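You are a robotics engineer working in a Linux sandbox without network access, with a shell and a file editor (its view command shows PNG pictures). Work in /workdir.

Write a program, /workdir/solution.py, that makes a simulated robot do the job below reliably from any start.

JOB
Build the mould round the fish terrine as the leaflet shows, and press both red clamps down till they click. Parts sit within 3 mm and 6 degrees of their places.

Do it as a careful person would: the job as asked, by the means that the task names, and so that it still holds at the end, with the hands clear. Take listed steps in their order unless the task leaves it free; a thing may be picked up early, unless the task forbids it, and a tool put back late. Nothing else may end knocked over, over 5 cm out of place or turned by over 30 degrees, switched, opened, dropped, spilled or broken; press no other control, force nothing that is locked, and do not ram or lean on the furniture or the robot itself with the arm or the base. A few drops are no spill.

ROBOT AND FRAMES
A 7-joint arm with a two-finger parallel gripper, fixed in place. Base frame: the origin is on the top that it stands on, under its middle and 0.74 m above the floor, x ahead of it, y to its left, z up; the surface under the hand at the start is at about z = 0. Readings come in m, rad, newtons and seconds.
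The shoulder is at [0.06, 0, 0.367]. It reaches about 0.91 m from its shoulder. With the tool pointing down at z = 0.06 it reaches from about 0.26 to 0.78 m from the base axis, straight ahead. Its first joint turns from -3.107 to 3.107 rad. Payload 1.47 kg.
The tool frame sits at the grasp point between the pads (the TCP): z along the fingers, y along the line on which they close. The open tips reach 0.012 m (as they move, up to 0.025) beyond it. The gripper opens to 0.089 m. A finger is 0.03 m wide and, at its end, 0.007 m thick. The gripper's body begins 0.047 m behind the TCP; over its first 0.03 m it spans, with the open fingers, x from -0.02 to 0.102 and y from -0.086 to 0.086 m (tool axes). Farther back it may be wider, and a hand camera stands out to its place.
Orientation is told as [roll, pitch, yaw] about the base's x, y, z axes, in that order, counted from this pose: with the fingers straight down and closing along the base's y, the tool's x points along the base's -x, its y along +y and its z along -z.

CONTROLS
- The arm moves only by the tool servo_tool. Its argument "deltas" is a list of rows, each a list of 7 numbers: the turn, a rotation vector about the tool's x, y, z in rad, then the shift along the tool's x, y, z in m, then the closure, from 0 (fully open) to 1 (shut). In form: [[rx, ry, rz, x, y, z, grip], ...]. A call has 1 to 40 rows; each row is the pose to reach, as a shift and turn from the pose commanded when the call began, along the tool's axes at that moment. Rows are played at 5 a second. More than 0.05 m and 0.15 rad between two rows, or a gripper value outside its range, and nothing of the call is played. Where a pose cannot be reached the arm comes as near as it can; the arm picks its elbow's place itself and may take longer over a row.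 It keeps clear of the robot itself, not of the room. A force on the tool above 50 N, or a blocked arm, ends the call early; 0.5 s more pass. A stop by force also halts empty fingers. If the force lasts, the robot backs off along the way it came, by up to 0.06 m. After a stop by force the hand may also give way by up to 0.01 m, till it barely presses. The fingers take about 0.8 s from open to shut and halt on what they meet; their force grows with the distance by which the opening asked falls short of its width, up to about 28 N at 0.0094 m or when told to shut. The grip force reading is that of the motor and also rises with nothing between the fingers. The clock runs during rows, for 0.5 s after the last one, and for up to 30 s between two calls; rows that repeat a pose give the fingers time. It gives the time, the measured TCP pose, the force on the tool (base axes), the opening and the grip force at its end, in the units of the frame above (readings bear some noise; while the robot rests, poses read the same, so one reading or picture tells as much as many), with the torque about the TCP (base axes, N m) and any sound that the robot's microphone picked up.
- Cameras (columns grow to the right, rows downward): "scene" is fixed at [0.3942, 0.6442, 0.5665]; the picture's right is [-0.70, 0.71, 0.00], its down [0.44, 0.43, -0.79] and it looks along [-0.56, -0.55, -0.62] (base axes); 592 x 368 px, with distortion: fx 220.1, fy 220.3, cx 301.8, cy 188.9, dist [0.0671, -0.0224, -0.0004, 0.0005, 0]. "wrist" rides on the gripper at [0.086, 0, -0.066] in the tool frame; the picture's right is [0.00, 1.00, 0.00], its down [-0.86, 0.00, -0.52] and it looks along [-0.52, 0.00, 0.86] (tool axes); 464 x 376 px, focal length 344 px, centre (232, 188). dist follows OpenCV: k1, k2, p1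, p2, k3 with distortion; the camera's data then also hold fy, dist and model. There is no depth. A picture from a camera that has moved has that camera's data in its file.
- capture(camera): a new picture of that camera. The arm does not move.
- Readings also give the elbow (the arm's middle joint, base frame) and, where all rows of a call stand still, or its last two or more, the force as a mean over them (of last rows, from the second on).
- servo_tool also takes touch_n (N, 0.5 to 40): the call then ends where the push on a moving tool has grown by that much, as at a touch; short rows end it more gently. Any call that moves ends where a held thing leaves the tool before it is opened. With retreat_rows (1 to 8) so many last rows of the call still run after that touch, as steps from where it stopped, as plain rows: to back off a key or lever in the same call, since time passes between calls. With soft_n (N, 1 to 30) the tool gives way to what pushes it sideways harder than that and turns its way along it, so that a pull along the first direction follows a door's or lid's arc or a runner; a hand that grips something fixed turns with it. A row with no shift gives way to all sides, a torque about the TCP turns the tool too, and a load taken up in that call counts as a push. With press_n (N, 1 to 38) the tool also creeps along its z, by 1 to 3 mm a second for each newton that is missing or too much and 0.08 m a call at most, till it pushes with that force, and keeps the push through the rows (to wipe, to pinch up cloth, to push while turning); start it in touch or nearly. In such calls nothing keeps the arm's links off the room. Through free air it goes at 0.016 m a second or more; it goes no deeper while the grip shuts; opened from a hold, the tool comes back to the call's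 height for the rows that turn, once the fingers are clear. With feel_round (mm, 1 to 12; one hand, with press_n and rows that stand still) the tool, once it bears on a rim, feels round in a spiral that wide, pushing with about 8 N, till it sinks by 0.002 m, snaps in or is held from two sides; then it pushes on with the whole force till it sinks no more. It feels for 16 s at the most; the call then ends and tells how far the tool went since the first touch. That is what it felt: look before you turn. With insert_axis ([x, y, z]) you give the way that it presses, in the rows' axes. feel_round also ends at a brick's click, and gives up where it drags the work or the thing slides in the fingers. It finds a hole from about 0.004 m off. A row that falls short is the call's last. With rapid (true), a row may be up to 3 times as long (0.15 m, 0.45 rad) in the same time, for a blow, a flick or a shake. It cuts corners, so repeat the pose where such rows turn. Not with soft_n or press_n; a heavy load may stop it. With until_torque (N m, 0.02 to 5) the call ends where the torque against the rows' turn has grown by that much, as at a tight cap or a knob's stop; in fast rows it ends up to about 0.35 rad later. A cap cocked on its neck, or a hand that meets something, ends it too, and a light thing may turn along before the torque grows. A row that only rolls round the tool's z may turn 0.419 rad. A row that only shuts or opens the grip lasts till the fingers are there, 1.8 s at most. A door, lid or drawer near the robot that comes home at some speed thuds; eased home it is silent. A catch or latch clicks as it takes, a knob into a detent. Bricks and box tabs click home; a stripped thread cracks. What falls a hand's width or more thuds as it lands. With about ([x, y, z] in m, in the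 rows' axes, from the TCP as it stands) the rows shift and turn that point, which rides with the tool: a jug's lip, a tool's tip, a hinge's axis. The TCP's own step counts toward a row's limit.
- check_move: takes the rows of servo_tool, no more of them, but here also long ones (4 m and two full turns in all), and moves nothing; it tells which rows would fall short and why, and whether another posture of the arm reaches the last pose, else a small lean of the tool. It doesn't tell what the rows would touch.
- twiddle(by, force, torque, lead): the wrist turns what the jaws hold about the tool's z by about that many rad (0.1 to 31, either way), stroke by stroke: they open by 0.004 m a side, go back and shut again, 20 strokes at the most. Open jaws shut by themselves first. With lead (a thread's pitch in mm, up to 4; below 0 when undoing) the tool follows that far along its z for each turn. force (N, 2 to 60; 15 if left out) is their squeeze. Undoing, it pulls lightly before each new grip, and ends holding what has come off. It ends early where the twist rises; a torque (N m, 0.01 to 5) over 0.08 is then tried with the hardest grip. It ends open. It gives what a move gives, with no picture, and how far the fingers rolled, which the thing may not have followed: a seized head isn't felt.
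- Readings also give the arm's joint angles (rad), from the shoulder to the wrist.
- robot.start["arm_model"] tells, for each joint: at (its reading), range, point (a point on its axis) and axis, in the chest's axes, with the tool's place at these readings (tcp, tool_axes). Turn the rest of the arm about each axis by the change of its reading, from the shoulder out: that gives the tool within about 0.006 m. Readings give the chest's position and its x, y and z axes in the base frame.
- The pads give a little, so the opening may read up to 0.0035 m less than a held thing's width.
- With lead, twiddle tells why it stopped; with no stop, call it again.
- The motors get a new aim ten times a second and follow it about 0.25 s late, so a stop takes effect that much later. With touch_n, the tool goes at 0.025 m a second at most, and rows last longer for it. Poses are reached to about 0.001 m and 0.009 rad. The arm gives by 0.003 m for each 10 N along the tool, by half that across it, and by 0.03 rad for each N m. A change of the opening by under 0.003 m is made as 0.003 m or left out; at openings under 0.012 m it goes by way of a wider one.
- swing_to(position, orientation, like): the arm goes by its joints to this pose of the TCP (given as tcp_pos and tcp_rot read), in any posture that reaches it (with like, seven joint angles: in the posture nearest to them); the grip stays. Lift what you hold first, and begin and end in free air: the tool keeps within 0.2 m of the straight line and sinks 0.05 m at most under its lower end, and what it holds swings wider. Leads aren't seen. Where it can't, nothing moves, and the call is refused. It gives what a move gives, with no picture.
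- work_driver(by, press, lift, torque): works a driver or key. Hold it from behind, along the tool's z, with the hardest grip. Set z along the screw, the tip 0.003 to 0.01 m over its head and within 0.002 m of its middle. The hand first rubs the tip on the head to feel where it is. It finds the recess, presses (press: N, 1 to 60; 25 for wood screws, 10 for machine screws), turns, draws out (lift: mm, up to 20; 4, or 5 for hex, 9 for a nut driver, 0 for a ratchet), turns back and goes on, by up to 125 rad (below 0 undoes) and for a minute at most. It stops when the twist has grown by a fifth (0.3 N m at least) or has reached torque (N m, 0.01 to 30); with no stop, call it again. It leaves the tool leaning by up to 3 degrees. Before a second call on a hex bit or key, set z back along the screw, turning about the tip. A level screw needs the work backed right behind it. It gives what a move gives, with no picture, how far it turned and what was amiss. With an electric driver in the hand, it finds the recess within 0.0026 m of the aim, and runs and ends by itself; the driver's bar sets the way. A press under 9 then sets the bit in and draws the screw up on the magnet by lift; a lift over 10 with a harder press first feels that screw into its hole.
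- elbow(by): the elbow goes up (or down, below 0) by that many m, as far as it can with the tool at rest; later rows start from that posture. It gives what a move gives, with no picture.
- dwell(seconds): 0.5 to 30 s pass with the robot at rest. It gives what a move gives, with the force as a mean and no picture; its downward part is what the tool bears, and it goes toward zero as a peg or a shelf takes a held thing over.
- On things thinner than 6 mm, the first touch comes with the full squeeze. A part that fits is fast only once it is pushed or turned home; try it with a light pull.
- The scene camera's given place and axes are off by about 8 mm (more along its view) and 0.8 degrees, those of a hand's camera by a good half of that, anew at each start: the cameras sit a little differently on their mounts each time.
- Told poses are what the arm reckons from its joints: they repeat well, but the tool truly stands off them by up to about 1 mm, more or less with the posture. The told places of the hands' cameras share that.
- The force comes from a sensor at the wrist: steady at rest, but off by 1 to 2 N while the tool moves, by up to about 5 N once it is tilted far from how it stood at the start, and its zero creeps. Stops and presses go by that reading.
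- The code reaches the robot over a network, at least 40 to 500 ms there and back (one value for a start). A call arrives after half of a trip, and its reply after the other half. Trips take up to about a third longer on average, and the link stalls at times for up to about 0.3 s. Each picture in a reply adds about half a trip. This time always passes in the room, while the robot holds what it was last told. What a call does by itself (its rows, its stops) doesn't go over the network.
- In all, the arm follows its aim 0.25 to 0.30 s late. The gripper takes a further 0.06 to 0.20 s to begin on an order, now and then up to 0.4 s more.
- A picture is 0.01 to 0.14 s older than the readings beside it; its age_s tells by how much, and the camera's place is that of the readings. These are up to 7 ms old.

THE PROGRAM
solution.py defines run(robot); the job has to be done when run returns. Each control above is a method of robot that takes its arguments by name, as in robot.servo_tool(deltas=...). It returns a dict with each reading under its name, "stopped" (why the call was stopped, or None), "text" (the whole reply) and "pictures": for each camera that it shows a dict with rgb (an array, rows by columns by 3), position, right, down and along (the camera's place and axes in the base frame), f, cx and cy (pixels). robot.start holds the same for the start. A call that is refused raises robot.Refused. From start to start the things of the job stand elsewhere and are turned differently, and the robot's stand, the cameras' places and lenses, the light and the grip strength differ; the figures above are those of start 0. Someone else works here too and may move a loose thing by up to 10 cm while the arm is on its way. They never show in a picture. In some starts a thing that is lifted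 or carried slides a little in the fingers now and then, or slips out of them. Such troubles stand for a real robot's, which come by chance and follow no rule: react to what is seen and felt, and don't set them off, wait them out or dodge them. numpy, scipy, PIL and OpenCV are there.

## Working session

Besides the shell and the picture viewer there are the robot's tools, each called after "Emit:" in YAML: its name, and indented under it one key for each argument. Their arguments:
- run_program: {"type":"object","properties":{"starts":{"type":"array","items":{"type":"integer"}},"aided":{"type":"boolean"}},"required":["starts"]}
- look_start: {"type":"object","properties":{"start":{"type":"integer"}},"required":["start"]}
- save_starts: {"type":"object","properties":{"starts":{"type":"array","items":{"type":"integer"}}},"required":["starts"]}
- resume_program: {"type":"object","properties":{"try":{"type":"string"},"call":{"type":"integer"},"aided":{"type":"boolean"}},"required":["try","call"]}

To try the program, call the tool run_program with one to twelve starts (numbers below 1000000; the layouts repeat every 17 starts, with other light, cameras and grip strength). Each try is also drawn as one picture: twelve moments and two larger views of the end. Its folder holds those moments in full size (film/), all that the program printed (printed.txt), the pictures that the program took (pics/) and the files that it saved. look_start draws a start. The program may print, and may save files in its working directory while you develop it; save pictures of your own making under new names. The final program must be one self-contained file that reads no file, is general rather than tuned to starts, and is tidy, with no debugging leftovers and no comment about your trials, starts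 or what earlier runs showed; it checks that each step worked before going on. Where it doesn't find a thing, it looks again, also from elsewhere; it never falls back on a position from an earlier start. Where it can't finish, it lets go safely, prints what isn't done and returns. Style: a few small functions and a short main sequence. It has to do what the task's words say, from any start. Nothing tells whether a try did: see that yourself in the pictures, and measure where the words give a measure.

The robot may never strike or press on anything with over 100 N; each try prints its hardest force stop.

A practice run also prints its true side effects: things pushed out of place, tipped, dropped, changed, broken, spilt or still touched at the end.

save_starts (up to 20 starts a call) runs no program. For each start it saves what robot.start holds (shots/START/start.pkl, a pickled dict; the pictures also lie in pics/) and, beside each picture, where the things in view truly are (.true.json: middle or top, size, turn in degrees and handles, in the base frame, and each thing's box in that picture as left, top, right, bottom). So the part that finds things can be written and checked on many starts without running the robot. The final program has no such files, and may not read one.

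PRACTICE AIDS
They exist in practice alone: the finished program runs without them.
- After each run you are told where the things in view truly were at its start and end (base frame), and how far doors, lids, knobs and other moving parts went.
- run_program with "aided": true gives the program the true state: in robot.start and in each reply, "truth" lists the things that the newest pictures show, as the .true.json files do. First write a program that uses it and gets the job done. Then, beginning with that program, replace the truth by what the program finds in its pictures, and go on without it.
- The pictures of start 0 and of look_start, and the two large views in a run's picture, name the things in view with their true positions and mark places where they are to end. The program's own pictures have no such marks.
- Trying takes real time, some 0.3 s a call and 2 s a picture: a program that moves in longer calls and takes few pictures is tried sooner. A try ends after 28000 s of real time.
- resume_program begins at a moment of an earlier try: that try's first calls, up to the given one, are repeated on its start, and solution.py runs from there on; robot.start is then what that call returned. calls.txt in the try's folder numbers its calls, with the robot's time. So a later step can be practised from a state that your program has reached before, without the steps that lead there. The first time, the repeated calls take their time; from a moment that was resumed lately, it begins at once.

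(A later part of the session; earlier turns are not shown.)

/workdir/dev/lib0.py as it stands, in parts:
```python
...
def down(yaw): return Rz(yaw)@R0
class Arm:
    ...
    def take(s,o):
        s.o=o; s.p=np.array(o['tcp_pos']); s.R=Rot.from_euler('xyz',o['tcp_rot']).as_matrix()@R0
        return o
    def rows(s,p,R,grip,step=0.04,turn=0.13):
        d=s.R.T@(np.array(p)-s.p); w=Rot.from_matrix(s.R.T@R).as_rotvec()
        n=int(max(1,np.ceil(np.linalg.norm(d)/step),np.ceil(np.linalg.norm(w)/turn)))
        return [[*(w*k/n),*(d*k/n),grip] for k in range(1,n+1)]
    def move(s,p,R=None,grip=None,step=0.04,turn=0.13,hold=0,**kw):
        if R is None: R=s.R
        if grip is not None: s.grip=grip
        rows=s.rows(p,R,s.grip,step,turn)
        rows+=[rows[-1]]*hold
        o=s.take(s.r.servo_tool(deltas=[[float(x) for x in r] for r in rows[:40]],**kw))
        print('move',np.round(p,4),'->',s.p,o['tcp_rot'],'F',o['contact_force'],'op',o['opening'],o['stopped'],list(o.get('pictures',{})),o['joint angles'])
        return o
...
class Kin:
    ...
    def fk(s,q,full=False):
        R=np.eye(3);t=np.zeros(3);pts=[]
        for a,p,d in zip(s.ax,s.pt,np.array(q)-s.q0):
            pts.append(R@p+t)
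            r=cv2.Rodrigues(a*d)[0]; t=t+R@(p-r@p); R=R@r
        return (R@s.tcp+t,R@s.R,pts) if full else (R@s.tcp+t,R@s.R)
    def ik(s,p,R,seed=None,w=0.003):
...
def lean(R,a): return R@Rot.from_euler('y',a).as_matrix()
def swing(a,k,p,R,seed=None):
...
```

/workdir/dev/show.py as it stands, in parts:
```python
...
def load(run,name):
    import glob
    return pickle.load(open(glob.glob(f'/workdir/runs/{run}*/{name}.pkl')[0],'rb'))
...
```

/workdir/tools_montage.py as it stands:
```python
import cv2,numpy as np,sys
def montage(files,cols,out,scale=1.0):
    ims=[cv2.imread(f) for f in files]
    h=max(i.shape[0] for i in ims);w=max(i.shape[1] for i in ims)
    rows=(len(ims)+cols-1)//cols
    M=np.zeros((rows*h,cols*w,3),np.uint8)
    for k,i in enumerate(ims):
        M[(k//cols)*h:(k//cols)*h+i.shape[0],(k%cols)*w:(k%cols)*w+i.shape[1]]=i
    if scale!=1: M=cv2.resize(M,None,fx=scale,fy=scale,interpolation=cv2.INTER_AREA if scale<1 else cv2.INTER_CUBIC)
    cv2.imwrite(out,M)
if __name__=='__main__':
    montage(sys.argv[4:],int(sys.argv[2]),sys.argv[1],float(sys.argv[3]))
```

```bash
cd /workdir && grep -E "TOUCH|GRIP|LIFT|F0|swing" runs/006*/printed.txt | cut -c1-250
```

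```text
swing [0.45 0.   0.15] ik [-0.86  0.12  0.84  2.53 -0.19  0.53 -3.  ] 0.0003 -> [ 4.501e-01 -2.000e-04  1.502e-01] [0.004, 0.001, -0.002] [-0.853, 0.122, 0.833, 2.534, -0.171, 0.534, -3.016] None 6.6
TOUCH 0 [0.4497, 0.0007, 0.0125] [0.0, -0.2, 0.7] 0.0887 0.3
TOUCH 0.2 [0.4504, -0.0004, 0.0184] [0.6, 0.2, 0.8] 0.0707 0.2
TOUCH 0.4 [0.4502, -0.0002, 0.0222] [0.0, 0.0, 0.6] 0.0527 0.2
TOUCH 0.6 [0.4491, -0.0003, 0.0245] [0.4, -0.3, 0.6] 0.036 0.2
TOUCH 0.8 [0.4503, 0.0004, 0.0255] [0.2, -0.2, 0.6] 0.018 0.2
TOUCH 1 [0.4503, -0.0005, 0.0242] [0.3, -0.1, 0.7] 0.0 22.5
TOUCH lean 0.15 [0.4498, 0.0007, 0.0262] [0.0, 0.3, 0.3] 0.0 22.2
TOUCH lean 0.3 [0.4496, -0.0001, 0.0277] [0.2, -0.1, 0.7] 0.0 22.2
TOUCH lean -0.3 [0.45, -0.0005, 0.0276] [0.4, 0.0, 0.7] 0.0 22.9
swing [ 0.15  -0.225  0.15 ] ik [-1.19 -0.42  0.    3.04 -0.    0.52  1.95] 0.0 -> [ 0.1498 -0.2245  0.1501] [0.002, 0.0, -0.002] [-1.215, -0.415, 0.033, 3.04, 0.03, 0.518, 1.932] None 6.4
F0 [0.3, -0.2, 0.0]
GRIP 0.062 0.062 0.1 chest axes: [[1.0, 0.0, 0.0], [0.0, 1.0, 0.0], [0.0, 0.0, 1.0]]
LIFT [0.1, 0.1, 0.2] [{'name': 'fish terrine', 'centre': [0.15, -0.225, 0.029], 'size': [0.157, 0.053, 0.05], 'yaw': 180.0, 'tilt': 0, 'foot_top_z': [0.004, 0.054]}]
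GRIP 0.058 0.058 0.1 chest axes: [[1.0, 0.0, 0.0], [0.0, 1.0, 0.0], [0.0, 0.0, 1.0]]
LIFT [0.3, -0.2, 0.0] [{'name': 'fish terrine', 'centre': [0.15, -0.225, 0.029], 'size': [0.157, 0.053, 0.05], 'yaw': 180.0, 'tilt': 0, 'foot_top_z': [0.004, 0.054]}]
GRIP 0.0545 0.0539 0.0 chest axes: [[1.0, 0.0, 0.0], [0.0, 1.0, 0.0], [0.0, 0.0, 1.0]]
LIFT [0.2, -0.1, -0.1] [{'name': 'fish terrine', 'centre': [0.15, -0.225, 0.029], 'size': [0.157, 0.053, 0.05], 'yaw': 180.0, 'tilt': 0, 'foot_top_z': [0.004, 0.054]}]
GRIP 0.051 0.0524 4.1 chest axes: [[1.0, 0.0, 0.0], [0.0, 1.0, 0.0], [0.0, 0.0, 1.0]]
LIFT [0.3, -0.2, -4.1] [{'name': 'fish terrine', 'centre': [0.149, -0.225, 0.039], 'size': [0.157, 0.053, 0.05], 'yaw': 180.0, 'tilt': 0, 'foot_top_z': [0.014, 0.064]}]
GRIP 0.0475 0.0512 15.9 chest axes: [[1.0, 0.0, 0.0], [0.0, 1.0, 0.0], [0.0, 0.0, 1.0]]
LIFT [0.1, -0.1, -4.3] [{'name': 'fish terrine', 'centre': [0.149, -0.224, 0.038], 'size': [0.157, 0.053, 0.05], 'yaw': -180.0, 'tilt': 0, 'foot_top_z': [0.013, 0.063]}]
```

```bash
cd /workdir && cat dev/lib0.py > solution.py; cat >> solution.py <<'E'
def run(robot):
    a=Arm(robot);k=Kin(robot.start)
    T=[t for t in robot.start['truth'] if t['name']=='fish terrine'][0]
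    c=np.array(T['centre']);y=np.radians(T['yaw'])
    ux=np.array([np.cos(y),np.sin(y),0]);uy=np.array([-np.sin(y),np.cos(y),0])
    R=down(y)
    swing(a,k,c*[1,1,0]+uy*.12+[0,0,.16],R)
    a.move(a.p,grip=1-.062/.089,hold=3)
    def ok(p,R):
        o=robot.check_move(deltas=[[float(v) for v in r] for r in a.rows(p,R,a.grip,10,10)])['text']
        if 'every row' in o: return 'Y'
        m='b' if 'body' in o else 'j' if 'joint' in o else '?'
        return m.upper() if 'another' in o else m
    for l in (0,-.25):
      for tilt in (0,.1,.2,.3,.45):
        Rt=Rot.from_rotvec(-ux*tilt).as_matrix()@lean(R,l)
        print('SCAN lean',l,'tilt',tilt,np.round(Rt[:,2],2),[''.join(ok(c*[1,1,0]+uy*dy+[0,0,z],Rt) for z in(.045,.06,.075)) for dy in (0,.02,.04)])
    for hd,el,n in((180,40,'s0'),(180,20,'s1')):
        hd=np.radians(hd);el=np.radians(el)
        al=[np.cos(hd)*np.cos(el),np.sin(hd)*np.cos(el),-np.sin(el)]
    cv2.imwrite('side.png',robot.capture(camera='scene')['pictures']['scene']['rgb'][...,::-1])
E
```

```text
(no output)
```

Emit:
run_program:
  starts: [3]
  aided: true

```text
start 3: the program ran to its end; ended at 35 s after 93 calls; force stops 0; side effects: none; picture: runs/007_start3/film.png
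truly, at the start (base frame, m): mould base middle [0.213, 0.364, 0.016], turned 157.0 degrees; long side plate middle [0.259, 0.627, 0.037], turned -101.0 degrees; end plate middle [0.199, 0.697, 0.037], turned -101.0 degrees; long side plate middle [0.33, 0.613, 0.037], turned -101.0 degrees; end plate middle [0.178, 0.583, 0.037], turned -101.0 degrees; fish terrine middle [0.172, 0.107, 0.029], turned -89.0 degrees; pressing board middle [0.248, 0.108, 0.022], turned -89.0 degrees; bridge clamp middle [0.309, 0.109, 0.051], turned 1.0 degrees; bridge clamp middle [0.361, 0.109, 0.051], turned 1.0 degrees
truly, at the end (base frame, m): mould base middle [0.213, 0.364, 0.016], turned 157.0 degrees; long side plate middle [0.259, 0.627, 0.037], turned -101.0 degrees; end plate middle [0.199, 0.697, 0.037], turned -101.0 degrees; long side plate middle [0.33, 0.613, 0.037], turned -101.0 degrees; end plate middle [0.178, 0.583, 0.037], turned -101.0 degrees; fish terrine middle [0.172, 0.107, 0.029], turned -89.0 degrees; pressing board middle [0.248, 0.108, 0.022], turned -89.0 degrees; bridge clamp middle [0.309, 0.109, 0.051], turned 1.0 degrees; bridge clamp middle [0.361, 0.109, 0.051], turned 1.0 degrees; terrine tray middle [0.26, 0.108, 0.009], turned -89.0 degrees; terrine mould leaflet middle [0.527, 0.288, 0.133], turned -90.0 degrees
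swing [0.292 0.109 0.16 ] ik [ 0.44 -0.4   0.    2.99  0.    0.55 -1.15] 0.0 -> [0.2919 0.1088 0.1597] [0.0, 0.002, -1.555] [0.447, -0.401, -0.01, 2.99, -0.005, 0.552, -1.145] None 2.4
move [0.2919 0.1088 0.1597] -> [0.292  0.1091 0.1598] [0.002, 0.0, -1.554] F [0.3, -0.1, 0.2] op 0.0622 None [] [0.447, -0.401, -0.009, 2.99, -0.009, 0.552, -1.141]
SCAN lean 0 tilt 0 [ 0.  0. -1.] ['bbb', 'bbY', 'bYY']
SCAN lean 0 tilt 0.1 [-0.1 -0.  -1. ] ['bbb', 'bbY', 'YYY']
SCAN lean 0 tilt 0.2 [-0.2  -0.   -0.98] ['bbb', 'bYY', 'YYY']
SCAN lean 0 tilt 0.3 [-0.3  -0.01 -0.96] ['bbb', 'YYY', 'YYY']
SCAN lean 0 tilt 0.45 [-0.43 -0.01 -0.9 ] ['bbb', 'YYY', 'YYY']
SCAN lean -0.25 tilt 0 [ 0.   -0.25 -0.97] ['bbb', 'bbY', 'bYY']
SCAN lean -0.25 tilt 0.1 [-0.09 -0.25 -0.96] ['bbb', 'bbY', 'YYY']
SCAN lean -0.25 tilt 0.2 [-0.19 -0.25 -0.95] ['bbb', 'bYY', 'YYY']
SCAN lean -0.25 tilt 0.3 [-0.28 -0.25 -0.93] ['bbb', 'YYY', 'YYY']
SCAN lean -0.25 tilt 0.45 [-0.42 -0.25 -0.87] ['bbb', 'YYY', 'YYY']
```

```bash
cd /workdir && cat dev/lib0.py > solution.py; cat >> solution.py <<'E'
import re
def run(robot):
    a=Arm(robot);k=Kin(robot.start)
    def chk(poses):
        rows=[]
        for p,R in poses: rows+=a.rows(p,R,a.grip,10,10)
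        t=robot.check_move(deltas=[[float(v) for v in r] for r in rows])['text']
        if 'every row' in t: return 0,'Y'
        m='b' if 'body' in t else 'j' if 'joint' in t else '?'
        return float(re.search(r'short by ([0-9.]+)',t).group(1)),(m.upper() if 'another' in t else m)
    swing(a,k,[.3,.16,.16],down(-np.pi/2))
    for op in (.062,.089,.002):
        a.move(a.p,grip=1-op/.089,hold=3)
        for yaw,tilt in ((-90,0),(-90,.3),(-90,.6),(0,0),(0,.4),(0,.8),(-170,0),(-170,.4)):
            if op==.089 and yaw!=-90: continue
            R=Rot.from_rotvec([0,tilt,0]).as_matrix()@down(np.radians(yaw))
            out=[]
            for z in ((.02,.035,.05,.065,.08,.1,.13) if op==.062 and yaw==-90 else (.035,.05,.065,.08)):
                s,m=chk([([.29,.17,z],R),([.13,.17,z],R)])
                out.append('%.3f:%.3f%s'%(z,.13+s,m))
            print('EDGE',op,yaw,tilt,out)
    a.move(a.p,grip=1-.062/.089,hold=3)
    swing(a,k,[.28,-.22,.16],down(np.radians(-135)))
    for c,y in (((.124,-.194),-135),((.194,-.053),-135),((.14,-.17),-136),((.16,-.16),-133),((.17,-.14),-139),((.13,-.19),-135)):
        y=np.radians(y);c=np.array([*c,0]);ux=np.array([np.cos(y),np.sin(y),0]);uy=np.array([-np.sin(y),np.cos(y),0])
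        for tilt in (0,.3):
            R=Rot.from_rotvec(-ux*tilt).as_matrix()@down(y)
            out=[]
            for z in(.04,.06):
              for dx in (-.03,0,.03):
                p=c+dx*ux+[0,0,z]
                out.append('%.3f%s'%chk([(p+uy*.1,R),(p,R)]))
            print('CORNER',c,tilt,out)
E
```

```text
(no output)
```

Emit:
run_program:
  starts: [4]
  aided: true

```text
start 4: the program ran to its end; ended at 32 s after 163 calls; force stops 0; side effects: none; picture: runs/008_start4/film.png
truly, at the start (base frame, m): mould base middle [0.41, 0.077, 0.016], turned 119.0 degrees; long side plate middle [0.619, 0.218, 0.037], turned -134.0 degrees; end plate middle [0.607, 0.31, 0.037], turned -134.0 degrees; long side plate middle [0.67, 0.168, 0.037], turned -134.0 degrees; end plate middle [0.526, 0.226, 0.037], turned -134.0 degrees; fish terrine middle [0.194, -0.053, 0.029], turned -135.0 degrees; pressing board middle [0.248, -0.107, 0.022], turned -135.0 degrees; bridge clamp middle [0.292, -0.15, 0.051], turned -45.0 degrees; bridge clamp middle [0.328, -0.187, 0.051], turned -45.0 degrees; terrine mould leaflet middle [0.658, -0.084, 0.133], turned -134.0 degrees; terrine tray middle [0.257, -0.115, 0.009], turned -135.0 degrees
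truly, at the end (base frame, m): mould base middle [0.41, 0.077, 0.016], turned 119.0 degrees; long side plate middle [0.619, 0.218, 0.037], turned -134.0 degrees; end plate middle [0.607, 0.31, 0.037], turned -134.0 degrees; long side plate middle [0.67, 0.168, 0.037], turned -134.0 degrees; end plate middle [0.526, 0.226, 0.037], turned -134.0 degrees; fish terrine middle [0.194, -0.053, 0.029], turned -135.0 degrees; pressing board middle [0.248, -0.107, 0.022], turned -135.0 degrees; bridge clamp middle [0.292, -0.15, 0.051], turned -45.0 degrees; bridge clamp middle [0.328, -0.187, 0.051], turned -45.0 degrees; terrine tray middle [0.257, -0.115, 0.009], turned -135.0 degrees; terrine mould leaflet middle [0.658, -0.084, 0.133], turned -134.0 degrees
.050:0.218b', '0.065:0.206b', '0.080:0.198b']
EDGE 0.089 -90 0.3 ['0.035:0.198b', '0.050:0.194b', '0.065:0.196b', '0.080:0.196b']
EDGE 0.089 -90 0.6 ['0.035:0.188b', '0.050:0.190b', '0.065:0.190b', '0.080:0.188b']
move [0.2997 0.1601 0.1597] -> [0.2997 0.1601 0.1596] [-0.002, 0.002, -1.571] F [0.0, -0.1, 0.2] op 0.0028 None [] [0.583, -0.267, 0.005, 2.882, 0.007, 0.529, -0.99]
EDGE 0.002 -90 0 ['0.035:0.194b', '0.050:0.194b', '0.065:0.190b', '0.080:0.164b']
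EDGE 0.002 -90 0.3 ['0.035:0.179b', '0.050:0.178b', '0.065:0.158b', '0.080:0.159b']
EDGE 0.002 -90 0.6 ['0.035:0.161b', '0.050:0.155b', '0.065:0.155b', '0.080:0.161b']
EDGE 0.002 0 0 ['0.035:0.235b', '0.050:0.168b', '0.065:0.156b', '0.080:0.165b']
EDGE 0.002 0 0.4 ['0.035:0.146b', '0.050:0.148b', '0.065:0.154b', '0.080:0.160b']
EDGE 0.002 0 0.8 ['0.035:0.130Y', '0.050:0.141b', '0.065:0.158b', '0.080:0.168b']
EDGE 0.002 -170 0 ['0.035:0.168b', '0.050:0.164b', '0.065:0.158b', '0.080:0.164b']
EDGE 0.002 -170 0.4 ['0.035:0.144b', '0.050:0.149b', '0.065:0.155b', '0.080:0.161b']
move [0.2997 0.1601 0.1596] -> [0.2998 0.1601 0.1596] [-0.002, 0.002, -1.571] F [0.0, 0.1, 0.2] op 0.062 None [] [0.583, -0.267, 0.005, 2.882, 0.007, 0.529, -0.99]
swing [ 0.28 -0.22  0.16] ik [-0.78 -0.19 -0.    2.81 -0.    0.52 -1.57] 0.0 -> [ 0.2801 -0.2203  0.1602] [0.0, -0.002, -2.36] [-0.787, -0.188, 0.002, 2.805, -0.002, 0.524, -1.566] None 2.5
CORNER [ 0.124 -0.194  0.   ] 0 ['0.025b', '0.000Y', '0.000Y', '0.014b', '0.000Y', '0.000Y']
CORNER [ 0.124 -0.194  0.   ] 0.3 ['0.000Y', '0.000Y', '0.000Y', '0.000Y', '0.000Y', '0.000Y']
CORNER [ 0.194 -0.053  0.   ] 0 ['0.000Y', '0.007b', '0.050b', '0.000Y', '0.013b', '0.026b']
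CORNER [ 0.194 -0.053  0.   ] 0.3 ['0.000Y', '0.000Y', '0.013b', '0.000Y', '0.000Y', '0.006b']
CORNER [ 0.14 -0.17  0.  ] 0 ['0.049b', '0.029b', '0.000Y', '0.038b', '0.018b', '0.000Y']
CORNER [ 0.14 -0.17  0.  ] 0.3 ['0.022b', '0.004b', '0.000Y', '0.015b', '0.000Y', '0.000Y']
CORNER [ 0.16 -0.16  0.  ] 0 ['0.028b', '0.042b', '0.009b', '0.017b', '0.031b', '0.000Y']
CORNER [ 0.16 -0.16  0.  ] 0.3 ['0.000Y', '0.016b', '0.000Y', '0.000Y', '0.008b', '0.000Y']
CORNER [ 0.17 -0.14  0.  ] 0 ['0.006b', '0.039b', '0.046b', '0.000Y', '0.028b', '0.033b']
CORNER [ 0.17 -0.14  0.  ] 0.3 ['0.000Y', '0.012b', '0.019b', '0.000Y', '0.008b', '0.014b']
CORNER [ 0.13 -0.19  0.  ] 0 ['0.031b', '0.000Y', '0.000Y', '0.019b', '0.000Y', '0.000Y']
CORNER [ 0.13 -0.19  0.  ] 0.3 ['0.004b', '0.000Y', '0.000Y', '0.000Y', '0.000Y', '0.000Y']
```

```bash
cd /workdir && grep -E "EDGE" runs/008*/printed.txt | cut -c1-250
```

```text
EDGE 0.062 -90 0 ['0.020:0.216b', '0.035:0.216b', '0.050:0.215b', '0.065:0.201b', '0.080:0.186b', '0.100:0.184b', '0.130:0.130Y']
EDGE 0.062 -90 0.3 ['0.020:0.198b', '0.035:0.194b', '0.050:0.186b', '0.065:0.185b', '0.080:0.186b', '0.100:0.186b', '0.130:0.130Y']
EDGE 0.062 -90 0.6 ['0.020:0.171b', '0.035:0.170b', '0.050:0.180b', '0.065:0.184b', '0.080:0.184b', '0.100:0.179b', '0.130:0.130Y']
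EDGE 0.062 0 0 ['0.035:0.235b', '0.050:0.168b', '0.065:0.156b', '0.080:0.154b']
EDGE 0.062 0 0.4 ['0.035:0.146b', '0.050:0.148b', '0.065:0.154b', '0.080:0.160b']
EDGE 0.062 0 0.8 ['0.035:0.130Y', '0.050:0.141b', '0.065:0.156b', '0.080:0.164b']
EDGE 0.062 -170 0 ['0.035:0.168b', '0.050:0.164b', '0.065:0.160b', '0.080:0.164b']
EDGE 0.062 -170 0.4 ['0.035:0.148b', '0.050:0.154b', '0.065:0.160b', '0.080:0.166b']
EDGE 0.089 -90 0 ['0.035:0.225b', '0.050:0.218b', '0.065:0.206b', '0.080:0.198b']
EDGE 0.089 -90 0.3 ['0.035:0.198b', '0.050:0.194b', '0.065:0.196b', '0.080:0.196b']
EDGE 0.089 -90 0.6 ['0.035:0.188b', '0.050:0.190b', '0.065:0.190b', '0.080:0.188b']
EDGE 0.002 -90 0 ['0.035:0.194b', '0.050:0.194b', '0.065:0.190b', '0.080:0.164b']
EDGE 0.002 -90 0.3 ['0.035:0.179b', '0.050:0.178b', '0.065:0.158b', '0.080:0.159b']
EDGE 0.002 -90 0.6 ['0.035:0.161b', '0.050:0.155b', '0.065:0.155b', '0.080:0.161b']
EDGE 0.002 0 0 ['0.035:0.235b', '0.050:0.168b', '0.065:0.156b', '0.080:0.165b']
EDGE 0.002 0 0.4 ['0.035:0.146b', '0.050:0.148b', '0.065:0.154b', '0.080:0.160b']
EDGE 0.002 0 0.8 ['0.035:0.130Y', '0.050:0.141b', '0.065:0.158b', '0.080:0.168b']
EDGE 0.002 -170 0 ['0.035:0.168b', '0.050:0.164b', '0.065:0.158b', '0.080:0.164b']
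EDGE 0.002 -170 0.4 ['0.035:0.144b', '0.050:0.149b', '0.065:0.155b', '0.080:0.161b']
```

```bash
cd /workdir && cat dev/lib0.py > solution.py; cat >> solution.py <<'E'
def run(robot):
    a=Arm(robot);k=Kin(robot.start)
    def tr():
        return [(t['name'][:5],t['centre'],t['yaw'],t['tilt']) for t in robot.capture(camera='scene')['truth'] if t['name'] in('fish terrine','pressing board','terrine tray')]
    T=[t for t in robot.start['truth'] if t['name']=='fish terrine'][0]
    c=np.array(T['centre']);y=np.radians(T['yaw'])
    ux=np.array([np.cos(y),np.sin(y),0]);uy=np.array([-np.sin(y),np.cos(y),0])
    swing(a,k,[.2,.4,.2],down(np.radians(243)))
    for i in range(12):
        d=[[0,0,0,0,0,0],[0,0,0,0,0,.02],[0,0,0,0,0,-.02],[0,0,0,.02,0,0],[0,0,0,-.02,0,0],[0,0,0,0,0,0]][i%6]
        o=a.take(robot.servo_tool(deltas=[[v/2 for v in d]+[0],d+[0]])); print('TRACK',d[3:],o['tcp_pos'],o['tcp_rot'])
    R=down(y-np.pi/2)
    swing(a,k,c*[1,1,0]+uy*.1+[0,0,.18],R)
    a.move(c*[1,1,0]+uy*.06+[0,0,.11],R,grip=.3)
    a.move(c*[1,1,0]+[0,0,.082],R,hold=2)
    f0=np.array(robot.dwell(seconds=.5)['contact_force'])
    a.move(c*[1,1,0]+[0,0,.06],R,step=.002,touch_n=1.5)
    print('F',np.array(robot.dwell(seconds=.5)['contact_force'])-f0)
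    for i in range(4):
        d=a.R.T@uy*.01
        o=a.take(robot.servo_tool(deltas=[[0,0,0,0,0,0,.3]]*3+[[0,0,0,*map(float,d*j/5),.3] for j in range(1,6)],press_n=4.5))
        print('DRAG',o['tcp_pos'],np.array(o['contact_force'])-f0,o['stopped'],tr())
    a.move(a.p+[0,0,.02]);print(tr())
E
```

```text
(no output)
```

Emit:
run_program:
  starts: [3]
  aided: true

```text
start 3: the program ran to its end; ended at 53 s after 29 calls; force stops 0; side effects: pressed on wallx+ with the arm or base; picture: runs/009_start3/film.png
truly, at the start (base frame, m): mould base middle [0.213, 0.364, 0.016], turned 157.0 degrees; long side plate middle [0.259, 0.627, 0.037], turned -101.0 degrees; end plate middle [0.199, 0.697, 0.037], turned -101.0 degrees; long side plate middle [0.33, 0.613, 0.037], turned -101.0 degrees; end plate middle [0.178, 0.583, 0.037], turned -101.0 degrees; fish terrine middle [0.172, 0.107, 0.029], turned -89.0 degrees; pressing board middle [0.248, 0.108, 0.022], turned -89.0 degrees; bridge clamp middle [0.309, 0.109, 0.051], turned 1.0 degrees; bridge clamp middle [0.361, 0.109, 0.051], turned 1.0 degrees
truly, at the end (base frame, m): mould base middle [0.213, 0.364, 0.016], turned 157.0 degrees; long side plate middle [0.259, 0.627, 0.037], turned -101.0 degrees; end plate middle [0.199, 0.697, 0.037], turned -101.0 degrees; long side plate middle [0.33, 0.613, 0.037], turned -101.0 degrees; end plate middle [0.178, 0.583, 0.037], turned -101.0 degrees; fish terrine middle [0.172, 0.107, 0.029], turned -89.0 degrees; pressing board middle [0.248, 0.108, 0.022], turned -89.0 degrees; bridge clamp middle [0.309, 0.109, 0.051], turned 1.0 degrees; bridge clamp middle [0.361, 0.109, 0.051], turned 1.0 degrees; terrine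 tray middle [0.26, 0.108, 0.009], turned -89.0 degrees; terrine mould leaflet middle [0.527, 0.288, 0.133], turned -90.0 degrees
178, 0.2003] [-0.002, 0.002, -2.044]
TRACK [-0.02, 0, 0] [0.2003, 0.4001, 0.2002] [-0.002, 0.004, -2.044]
TRACK [0, 0, 0] [0.2005, 0.3999, 0.1999] [-0.002, 0.002, -2.044]
TRACK [0, 0, 0] [0.2005, 0.3999, 0.1999] [-0.002, 0.002, -2.044]
TRACK [0, 0, 0.02] [0.1998, 0.3994, 0.1801] [-0.002, 0.0, -2.044]
TRACK [0, 0, -0.02] [0.2, 0.3997, 0.2] [-0.002, 0.002, -2.044]
TRACK [0.02, 0, 0] [0.2093, 0.4176, 0.2003] [-0.002, 0.002, -2.044]
TRACK [-0.02, 0, 0] [0.1996, 0.4002, 0.2005] [-0.002, 0.004, -2.044]
TRACK [0, 0, 0] [0.1998, 0.4001, 0.2002] [-0.002, 0.002, -2.044]
swing [0.272 0.109 0.18 ] ik [ 0.47 -0.58  0.    3.03  0.    0.69  0.46] 0.0 -> [0.272  0.1083 0.1794] [-0.004, 0.002, -3.128] [0.464, -0.579, 0.01, 3.03, 0.012, 0.688, 0.45] None 2.1
move [0.232 0.108 0.11 ] -> [0.2757 0.1059 0.1806] [0.004, 0.005, -3.133] F [0.1, -0.1, 0.0] op 0.0622 stopped in row 1: the arm was blocked (forearm on something outside); the commanded pose is now the measured one [] [1.176, -0.778, -0.887, 2.972, -0.782, 0.894, 1.005]
move [0.172 0.107 0.082] -> [0.2802 0.1004 0.1803] [0.019, 0.009, 3.131] F [0.1, 0.0, 0.2] op 0.0622 stopped in row 1: the arm was blocked (forearm on something outside); the commanded pose is now the measured one [] [1.19, -0.78, -0.911, 2.96, -0.81, 0.913, 1.03]
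move [0.172 0.107 0.06 ] -> [0.2269 0.1037 0.1206] [0.012, 0.004, -3.136] F [-0.1, 0.3, 0.0] op 0.0622 None [] [1.159, -0.604, -0.983, 3.136, -0.991, 0.616, 1.159]
F [ 0.2 -0.1  0.2]
DRAG [0.2369, 0.1037, 0.1095] [ 0.  -0.4  0. ] None [('fish ', [0.172, 0.107, 0.029], -89.0, 0), ('press', [0.248, 0.108, 0.022], -89.0, 0), ('terri', [0.26, 0.108, 0.009], -89.0, 0)]
DRAG [0.2463, 0.1039, 0.0984] [-0.1 -0.1  0. ] None [('fish ', [0.172, 0.107, 0.029], -89.0, 0), ('press', [0.248, 0.108, 0.022], -89.0, 0), ('terri', [0.26, 0.108, 0.009], -89.0, 0)]
DRAG [0.2566, 0.1038, 0.0879] [0. 0. 0.] None [('fish ', [0.172, 0.107, 0.029], -89.0, 0), ('press', [0.248, 0.108, 0.022], -89.0, 0), ('terri', [0.26, 0.108, 0.009], -89.0, 0)]
DRAG [0.2663, 0.1031, 0.0773] [ 0.  -0.1 -0.1] None [('fish ', [0.172, 0.107, 0.029], -89.0, 0), ('press', [0.248, 0.108, 0.022], -89.0, 0), ('terri', [0.26, 0.108, 0.009], -89.0, 0)]
move [0.2663 0.1031 0.0973] -> [0.2666 0.1036 0.0967] [0.012, 0.002, -3.134] F [0.1, -0.1, -0.1] op 0.0622 None [] [1.208, -0.18, -0.953, 3.044, -0.665, 0.257, 0.904]
[('fish ', [0.172, 0.107, 0.029], -89.0, 0), ('press', [0.248, 0.108, 0.022], -89.0, 0), ('terri', [0.26, 0.108, 0.009], -89.0, 0)]
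```

```bash
cd /workdir && head -17 runs/009*/printed.txt | cut -c1-200
```

```text
swing [0.2 0.4 0.2] ik [ 1.23  0.05  0.    2.39 -0.    0.71  0.13] 0.0 -> [0.1999 0.3997 0.2001] [-0.001, 0.002, -2.046] [1.276, 0.045, -0.042, 2.391, 0.005, 0.703, 0.133] None 2.7
TRACK [0, 0, 0] [0.2001, 0.3998, 0.2] [-0.002, 0.002, -2.044]
TRACK [0, 0, 0.02] [0.1999, 0.4002, 0.18] [-0.002, 0.0, -2.044]
TRACK [0, 0, -0.02] [0.1999, 0.4, 0.1998] [-0.002, 0.002, -2.044]
TRACK [0.02, 0, 0] [0.2093, 0.4178, 0.2003] [-0.002, 0.002, -2.044]
TRACK [-0.02, 0, 0] [0.2003, 0.4001, 0.2002] [-0.002, 0.004, -2.044]
TRACK [0, 0, 0] [0.2005, 0.3999, 0.1999] [-0.002, 0.002, -2.044]
TRACK [0, 0, 0] [0.2005, 0.3999, 0.1999] [-0.002, 0.002, -2.044]
TRACK [0, 0, 0.02] [0.1998, 0.3994, 0.1801] [-0.002, 0.0, -2.044]
TRACK [0, 0, -0.02] [0.2, 0.3997, 0.2] [-0.002, 0.002, -2.044]
TRACK [0.02, 0, 0] [0.2093, 0.4176, 0.2003] [-0.002, 0.002, -2.044]
TRACK [-0.02, 0, 0] [0.1996, 0.4002, 0.2005] [-0.002, 0.004, -2.044]
TRACK [0, 0, 0] [0.1998, 0.4001, 0.2002] [-0.002, 0.002, -2.044]
swing [0.272 0.109 0.18 ] ik [ 0.47 -0.58  0.    3.03  0.    0.69  0.46] 0.0 -> [0.272  0.1083 0.1794] [-0.004, 0.002, -3.128] [0.464, -0.579, 0.01, 3.03, 0.012, 0.688, 0.45] None 2.1
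move [0.232 0.108 0.11 ] -> [0.2757 0.1059 0.1806] [0.004, 0.005, -3.133] F [0.1, -0.1, 0.0] op 0.0622 stopped in row 1: the arm was blocked (forearm on something outside); the commanded pose is now t
move [0.172 0.107 0.082] -> [0.2802 0.1004 0.1803] [0.019, 0.009, 3.131] F [0.1, 0.0, 0.2] op 0.0622 stopped in row 1: the arm was blocked (forearm on something outside); the commanded pose is now the
move [0.172 0.107 0.06 ] -> [0.2269 0.1037 0.1206] [0.012, 0.004, -3.136] F [-0.1, 0.3, 0.0] op 0.0622 None [] [1.159, -0.604, -0.983, 3.136, -0.991, 0.616, 1.159]
```

```bash
cd /workdir && ls runs/009_start3/film; python3 tools_montage.py v/a.png 2 0.8 runs/009_start3/film/0[46]* ; python3 -c "
import cv2;print(cv2.imread('runs/009_start3/film.png').shape)"
```

```text
00_0s.png
01_5s.png
02_11s.png
03_16s.png
04_24s.png
05_37s.png
06_41s.png
07_44s.png
08_47s.png
09_50s.png
10_52s.png
11_53s.png
(1000, 1280, 3)
```

View /workdir/runs/009_start3/film.png

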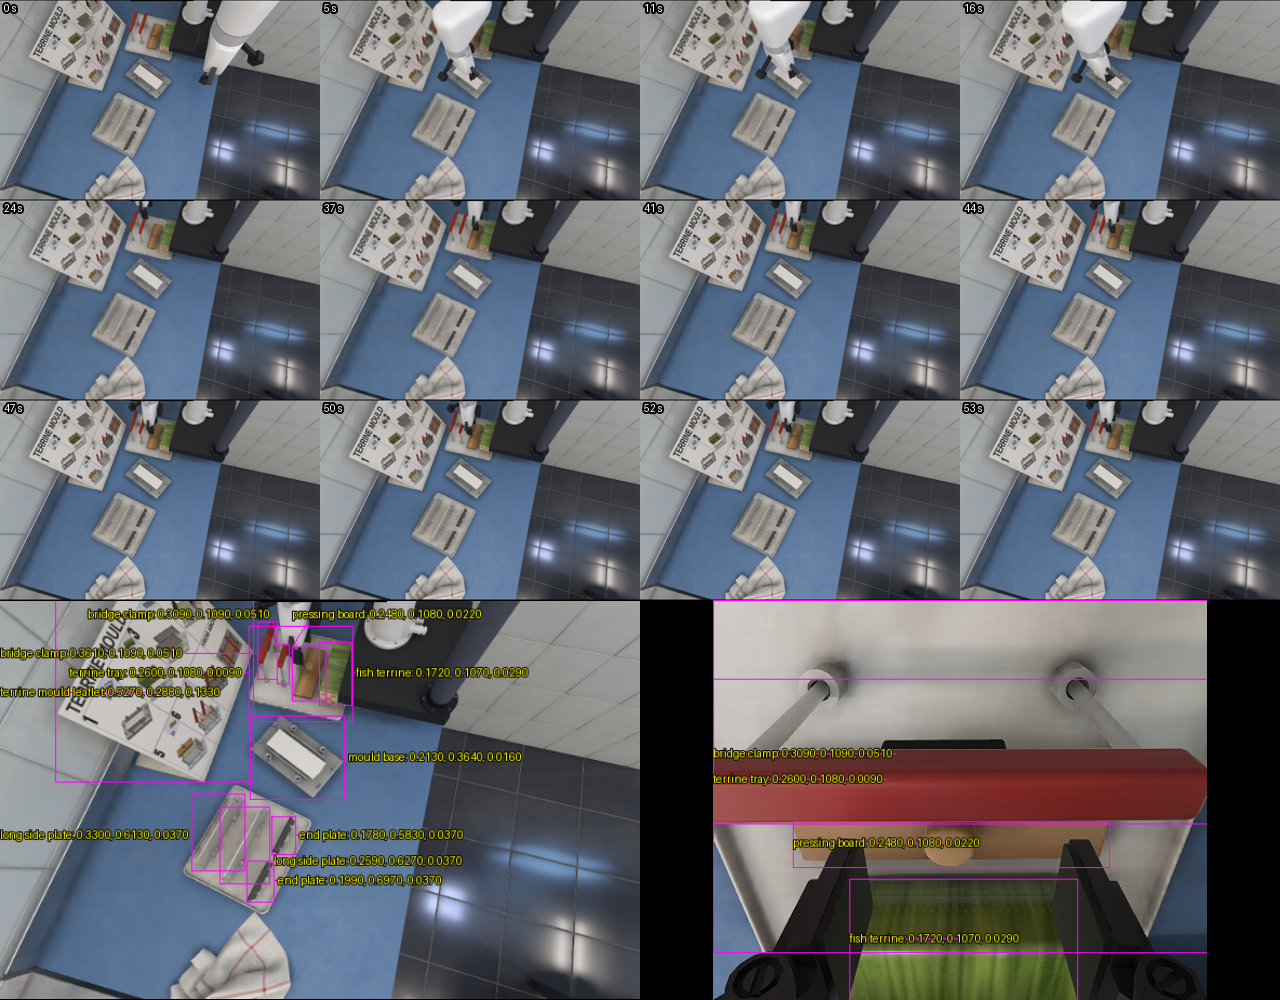

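```bash
cd /workdir/dev && cat > k1.py <<'E'
from lib0 import *
st=pickle.load(open('../shots/3/start.pkl','rb'));k=Kin(st)
def tab(name,f,rs,zs):
    print(name,'   r:',rs)
    for z in zs:
        out=[]
        for r in rs:
            p=np.array([.06+r,0,z]);q,e=k.ik(p,f,seed=np.array([0,0,0,2.4,0,.7,0 if f[0,0]>.5 else 1.5]),w=.05)
            out.append('%5.2f/%4.2f/%5.2f%s'%(q[1],q[3],q[5],'!' if e>1e-3 else ' '))
        print(' z %.2f'%z,' '.join(out))
tab('vertical',down(np.pi),[.16,.19,.22,.25,.3,.35,.4],[.04,.06,.08,.11,.15,.2,.3,.4])
tab('tilt in .3',Rot.from_rotvec([0,.3,0]).as_matrix()@down(np.pi),[.16,.19,.22,.25,.3],[.04,.08,.11,.15,.2])
tab('lean out .54',Rot.from_rotvec([0,-.54,0]).as_matrix()@down(np.pi),[.35,.4,.45,.5,.55,.6],[.15,.2,.3,.4,.45])
for l in (0,.15,.3): tab('lean out %.2f'%l,Rot.from_rotvec([0,-l,0]).as_matrix()@down(np.pi),[.66,.68,.70,.72,.74,.76,.78],[.085,.13,.18])
E
python3 k1.py
```

```text
vertical    r: [0.16, 0.19, 0.22, 0.25, 0.3, 0.35, 0.4]
 z 0.04  0.36/3.11/-0.28!  0.27/3.11/-0.23!  0.25/3.05/-0.17   0.27/2.96/-0.10   0.32/2.81/ 0.01   0.39/2.64/ 0.11   0.46/2.47/ 0.21 
 z 0.06  0.05/3.11/ 0.01!  0.06/3.11/-0.01!  0.11/3.08/-0.05   0.15/2.99/ 0.00   0.22/2.83/ 0.09   0.31/2.66/ 0.17   0.39/2.49/ 0.26 
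 z 0.08  0.03/3.11/-0.00! -0.03/3.11/ 0.11! -0.04/3.11/ 0.08   0.02/3.01/ 0.11   0.13/2.84/ 0.17   0.23/2.67/ 0.24   0.33/2.50/ 0.32 
 z 0.11 -0.29/3.11/ 0.43! -0.27/3.11/ 0.36! -0.25/3.11/ 0.29! -0.16/3.02/ 0.28  -0.01/2.85/ 0.30   0.11/2.68/ 0.35   0.23/2.51/ 0.41 
 z 0.15 -0.64/3.11/ 0.77! -0.58/3.11/ 0.66! -0.52/3.11/ 0.56! -0.38/3.02/ 0.51  -0.19/2.85/ 0.48  -0.03/2.68/ 0.49   0.11/2.50/ 0.53 
 z 0.20 -1.03/3.11/ 1.12! -0.92/3.11/ 0.97! -0.76/3.06/ 0.85  -0.59/2.97/ 0.77  -0.36/2.81/ 0.70  -0.18/2.64/ 0.68  -0.02/2.47/ 0.69 
 z 0.30 -1.27/2.94/ 1.47  -1.10/2.89/ 1.35  -0.94/2.83/ 1.25  -0.79/2.77/ 1.17  -0.57/2.64/ 1.07  -0.38/2.49/ 1.02  -0.20/2.34/ 1.01 
 z 0.40 -1.16/2.62/ 1.68  -1.04/2.59/ 1.60  -0.92/2.54/ 1.52  -0.81/2.49/ 1.46  -0.62/2.38/ 1.38  -0.44/2.25/ 1.33  -0.27/2.11/ 1.30 
tilt in .3    r: [0.16, 0.19, 0.22, 0.25, 0.3]
 z 0.04  0.19/3.02/ 0.23   0.22/2.93/ 0.29   0.26/2.83/ 0.35   0.30/2.73/ 0.40   0.38/2.56/ 0.49 
 z 0.08 -0.08/3.06/ 0.46  -0.01/2.96/ 0.49   0.06/2.86/ 0.52   0.13/2.76/ 0.55   0.24/2.59/ 0.62 
 z 0.11 -0.28/3.07/ 0.65  -0.17/2.97/ 0.64  -0.08/2.87/ 0.65   0.01/2.77/ 0.67   0.13/2.59/ 0.72 
 z 0.15 -0.50/3.05/ 0.89  -0.36/2.95/ 0.85  -0.25/2.86/ 0.83  -0.14/2.75/ 0.83   0.01/2.58/ 0.85 
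 z 0.20 -0.70/2.99/ 1.15  -0.55/2.90/ 1.09  -0.41/2.81/ 1.05  -0.30/2.71/ 1.03  -0.12/2.54/ 1.02 
lean out .54    r: [0.35, 0.4, 0.45, 0.5, 0.55, 0.6]
 z 0.15  0.02/3.06/-0.47   0.12/2.89/-0.41   0.21/2.73/-0.34   0.31/2.55/-0.26   0.41/2.37/-0.18   0.51/2.18/-0.09 
 z 0.20 -0.32/3.08/-0.16  -0.13/2.91/-0.17   0.01/2.74/-0.15   0.14/2.57/-0.10   0.26/2.38/-0.04   0.38/2.19/ 0.03 
 z 0.30 -0.75/2.97/ 0.39  -0.50/2.82/ 0.28  -0.30/2.67/ 0.24  -0.13/2.50/ 0.23   0.03/2.33/ 0.25   0.18/2.14/ 0.29 
 z 0.40 -0.88/2.74/ 0.75  -0.66/2.62/ 0.64  -0.46/2.49/ 0.58  -0.28/2.34/ 0.55  -0.11/2.17/ 0.54   0.05/1.99/ 0.57 
 z 0.45 -0.88/2.59/ 0.89  -0.68/2.49/ 0.79  -0.49/2.36/ 0.73  -0.32/2.22/ 0.70  -0.15/2.06/ 0.69   0.02/1.88/ 0.70 
lean out 0.00    r: [0.66, 0.68, 0.7, 0.72, 0.74, 0.76, 0.78]
 z 0.09  0.97/1.30/ 0.88   1.05/1.14/ 0.95   1.15/0.95/ 1.04   1.33/0.62/ 1.19   1.45/0.40/ 1.27!  1.45/0.40/ 1.23!  1.46/0.40/ 1.20!
 z 0.13  0.88/1.30/ 0.95   0.97/1.15/ 1.02   1.08/0.96/ 1.11   1.25/0.64/ 1.25   1.38/0.40/ 1.34!  1.39/0.40/ 1.30!  1.39/0.40/ 1.26!
 z 0.18  0.81/1.28/ 1.05   0.90/1.13/ 1.12   1.01/0.92/ 1.20   1.21/0.56/ 1.37   1.31/0.40/ 1.41!  1.31/0.40/ 1.37!  1.32/0.40/ 1.33!
lean out 0.15    r: [0.66, 0.68, 0.7, 0.72, 0.74, 0.76, 0.78]
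 z 0.09  0.87/1.52/ 0.60   0.94/1.40/ 0.66   1.01/1.26/ 0.72   1.10/1.10/ 0.80   1.21/0.89/ 0.90   1.47/0.40/ 1.12   1.47/0.40/ 1.08!
 z 0.13  0.78/1.53/ 0.68   0.85/1.41/ 0.73   0.92/1.28/ 0.79   1.01/1.12/ 0.86   1.12/0.91/ 0.96   1.34/0.50/ 1.14   1.41/0.40/ 1.16!
 z 0.18  0.70/1.52/ 0.77   0.77/1.40/ 0.82   0.85/1.26/ 0.88   0.94/1.10/ 0.95   1.06/0.89/ 1.05   1.32/0.40/ 1.27   1.33/0.40/ 1.23!
lean out 0.30    r: [0.66, 0.68, 0.7, 0.72, 0.74, 0.76, 0.78]
 z 0.09  0.82/1.69/ 0.33   0.87/1.59/ 0.38   0.93/1.47/ 0.44   1.00/1.34/ 0.50   1.08/1.20/ 0.57   1.17/1.02/ 0.65   1.30/0.76/ 0.77 
 z 0.13  0.72/1.71/ 0.41   0.78/1.61/ 0.46   0.84/1.49/ 0.51   0.91/1.37/ 0.57   0.99/1.22/ 0.63   1.08/1.05/ 0.71   1.21/0.82/ 0.82 
 z 0.18  0.62/1.71/ 0.51   0.68/1.61/ 0.55   0.75/1.49/ 0.60   0.82/1.37/ 0.65   0.90/1.22/ 0.72   1.00/1.05/ 0.79   1.13/0.82/ 0.90 
```

```bash
cd /workdir/dev && cat > k2.py <<'E'
from lib0 import *
np.set_printoptions(precision=2,suppress=True,linewidth=160)
st=pickle.load(open('../shots/3/start.pkl','rb'));k=Kin(st)
def ik(p,R,seed):
    hi=k.rng[:,1]-.25;hi[3]=3.05;lo=k.rng[:,0]+.25
    def res(q):
        a,B,pts=k.fk(q,True);e=pts[3][:2]-[.06,0]
        return np.r_[a-p,0.3*cv2.Rodrigues(B@R.T)[0].ravel(),.01*e,2e-4*q[[2,4,6]]]
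    r=least_squares(res,np.clip(seed,lo+.01,hi-.01),bounds=(lo,hi))
    return r.x,np.linalg.norm(r.fun[:6]),k.fk(r.x,True)[2][3]-[.06,0,0]
for r in (.17,.19,.21,.23):
    for z,t in ((.04,0),(.055,0),(.075,0),(.09,0),(.12,0),(.075,.15),(.09,.3)):
        R=Rot.from_rotvec([0,t,0]).as_matrix()@down(np.pi/2)
        q,e,el=ik(np.array([.06+r,0,z]),R,np.array([0,.1,0,3,-1.,.2,.3]))
        print(r,z,t,q,'%.4f'%e,el)
E
python3 k2.py
```

```text
0.17 0.04 0 [-0.89  0.7   1.08  3.05  1.18 -0.66  0.55] 0.0001 [ 0.17 -0.13  0.58]
0.17 0.055 0 [ 0.76  0.19 -0.3   2.98  1.89  0.06  0.14] 0.0000 [0.09 0.06 0.65]
0.17 0.075 0 [-0.7   0.22  1.05  2.92  2.11 -0.22 -0.21] 0.0000 [ 0.1  -0.02  0.65]
0.17 0.09 0 [-1.04 -0.95  1.67  3.05  1.57  0.97  0.66] 0.0227 [-0.08  0.24  0.53]
0.17 0.12 0 [-0.96 -1.77  1.6   3.05  1.57  1.81  0.69] 0.0263 [-0.12  0.26  0.31]
0.17 0.075 0.15 [-1.16 -0.46  1.62  3.05  1.2   0.57  0.81] 0.0001 [-0.    0.14  0.63]
0.17 0.09 0.3 [-0.2  -0.12  0.23  3.03  0.07  0.53  1.53] 0.0000 [0.02 0.01 0.66]
0.19 0.04 0 [-0.57  0.4   0.82  3.05  1.01 -0.34  0.8 ] 0.0001 [ 0.14 -0.05  0.62]
0.19 0.055 0 [-0.5   0.24  0.83  3.05  1.2  -0.19  0.7 ] 0.0000 [ 0.11 -0.02  0.64]
0.19 0.075 0 [ 1.98  0.47 -1.45  3.05  1.51  0.47  0.61] 0.0007 [-0.01  0.15  0.63]
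0.19 0.09 0 [-1.02 -0.96  1.64  3.05  1.56  0.97  0.67] 0.0071 [-0.08  0.23  0.53]
0.19 0.12 0 [-0.96 -1.65  1.58  3.05  1.57  1.66  0.7 ] 0.0112 [-0.12  0.27  0.34]
0.19 0.075 0.15 [ 1.23 -0.17 -1.47  3.05 -0.67  0.32  2.01] 0.0000 [ 0.03 -0.06  0.66]
0.19 0.09 0.3 [-0.12 -0.06  0.13  2.97  0.02  0.54  1.56] 0.0000 [0.03 0.   0.66]
0.21 0.04 0 [-0.26  0.29  0.44  3.05  0.63 -0.21  1.12] 0.0000 [ 0.13 -0.01  0.63]
0.21 0.055 0 [-0.18  0.17  0.43  3.05  0.85 -0.1   0.98] 0.0000 [0.1  0.   0.65]
0.21 0.075 0 [ 1.66  0.11 -1.32  3.05  1.05  0.13  0.87] 0.0000 [0.05 0.05 0.66]
0.21 0.09 0 [-1.01 -0.34  1.41  3.05  1.17  0.36  0.81] 0.0001 [-0.    0.1   0.65]
0.21 0.12 0 [-0.91 -0.87  1.36  3.05  1.28  0.89  0.78] 0.0003 [-0.09  0.2   0.57]
0.21 0.075 0.15 [ 0.15 -0.   -0.15  3.02 -0.    0.28  1.57] 0.0000 [ 0.05 -0.    0.66]
0.21 0.09 0.3 [-0.05 -0.01  0.05  2.9   0.    0.55  1.57] 0.0000 [0.05 0.   0.66]
0.23 0.04 0 [-0.03  0.26  0.07  3.02  0.12 -0.14  1.48] 0.0000 [ 0.13 -0.    0.64]
0.23 0.055 0 [-0.01  0.16  0.06  3.04  0.17 -0.06  1.46] 0.0000 [0.1  0.   0.65]
0.23 0.075 0 [ 1.08  0.04 -0.92  3.05  0.5   0.07  1.24] 0.0000 [0.06 0.02 0.66]
0.23 0.09 0 [-0.84 -0.13  1.06  3.05  0.64  0.19  1.15] 0.0000 [0.03 0.04 0.66]
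0.23 0.12 0 [-0.64 -0.38  0.89  3.05  0.74  0.45  1.09] 0.0001 [-0.04  0.08  0.65]
0.23 0.075 0.15 [-0.08  0.04  0.08  2.95 -0.01  0.3   1.58] 0.0000 [ 0.06 -0.    0.66]
0.23 0.09 0.3 [ 0.04  0.04 -0.04  2.83  0.    0.57  1.57] 0.0000 [0.06 0.   0.66]
```

```bash
cd /workdir && cat dev/lib0.py > solution.py; cat >> solution.py <<'E'
def run(robot):
    a=Arm(robot);k=Kin(robot.start)
    def tr():
        return [(t['name'][:5],t['centre'],t['yaw'],t['tilt']) for t in robot.capture(camera='wrist')['truth'] if t['name'] in('fish terrine','pressing board')]
    T=[t for t in robot.start['truth'] if t['name']=='fish terrine'][0]
    c=np.array(T['centre'])*[1,1,0];y=np.radians(T['yaw'])
    ux=np.array([np.cos(y),np.sin(y),0]);uy=np.array([-np.sin(y),np.cos(y),0])
    def tilt(t): return Rot.from_rotvec(-ux*t).as_matrix()@down(y)
    a.move(a.p,grip=.9)
    swing(a,k,c+uy*.05+[0,0,.15],tilt(.4))
    a.move(c+[0,0,.085],tilt(.4),hold=2)
    f0=np.array(robot.dwell(seconds=.5)['contact_force'])
    a.move(c+[0,0,.06],step=.002,touch_n=1.5)
    print('F',np.array(robot.dwell(seconds=.5)['contact_force'])-f0)
    for i in range(4):
        d=a.R.T@uy*.011
        o=a.take(robot.servo_tool(deltas=[[0,0,0,0,0,0,.9]]*3+[[0,0,0,*map(float,d*j/5),.9] for j in range(1,6)],press_n=4.5,insert_axis=[float(v) for v in a.R.T@[0,0,-1]]))
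        print('DRAG',o['tcp_pos'],np.array(o['contact_force'])-f0,o['stopped'],o['joint angles'],tr())
    a.move(a.p+[0,0,.01]);t=tr();print(t)
    c=np.array(t[0][1])*[1,1,0]
    a.move(c+[0,0,.095],tilt(.25),grip=.25,hold=3)
    for z,t in ((.08,.15),(.07,.07),(.06,0),(.052,0)):
        a.move(c+[0,0,z],tilt(t),step=.005,turn=.03,hold=1);print(a.o['t'],a.o['elbow'])
E
```

```text
(no output)
```

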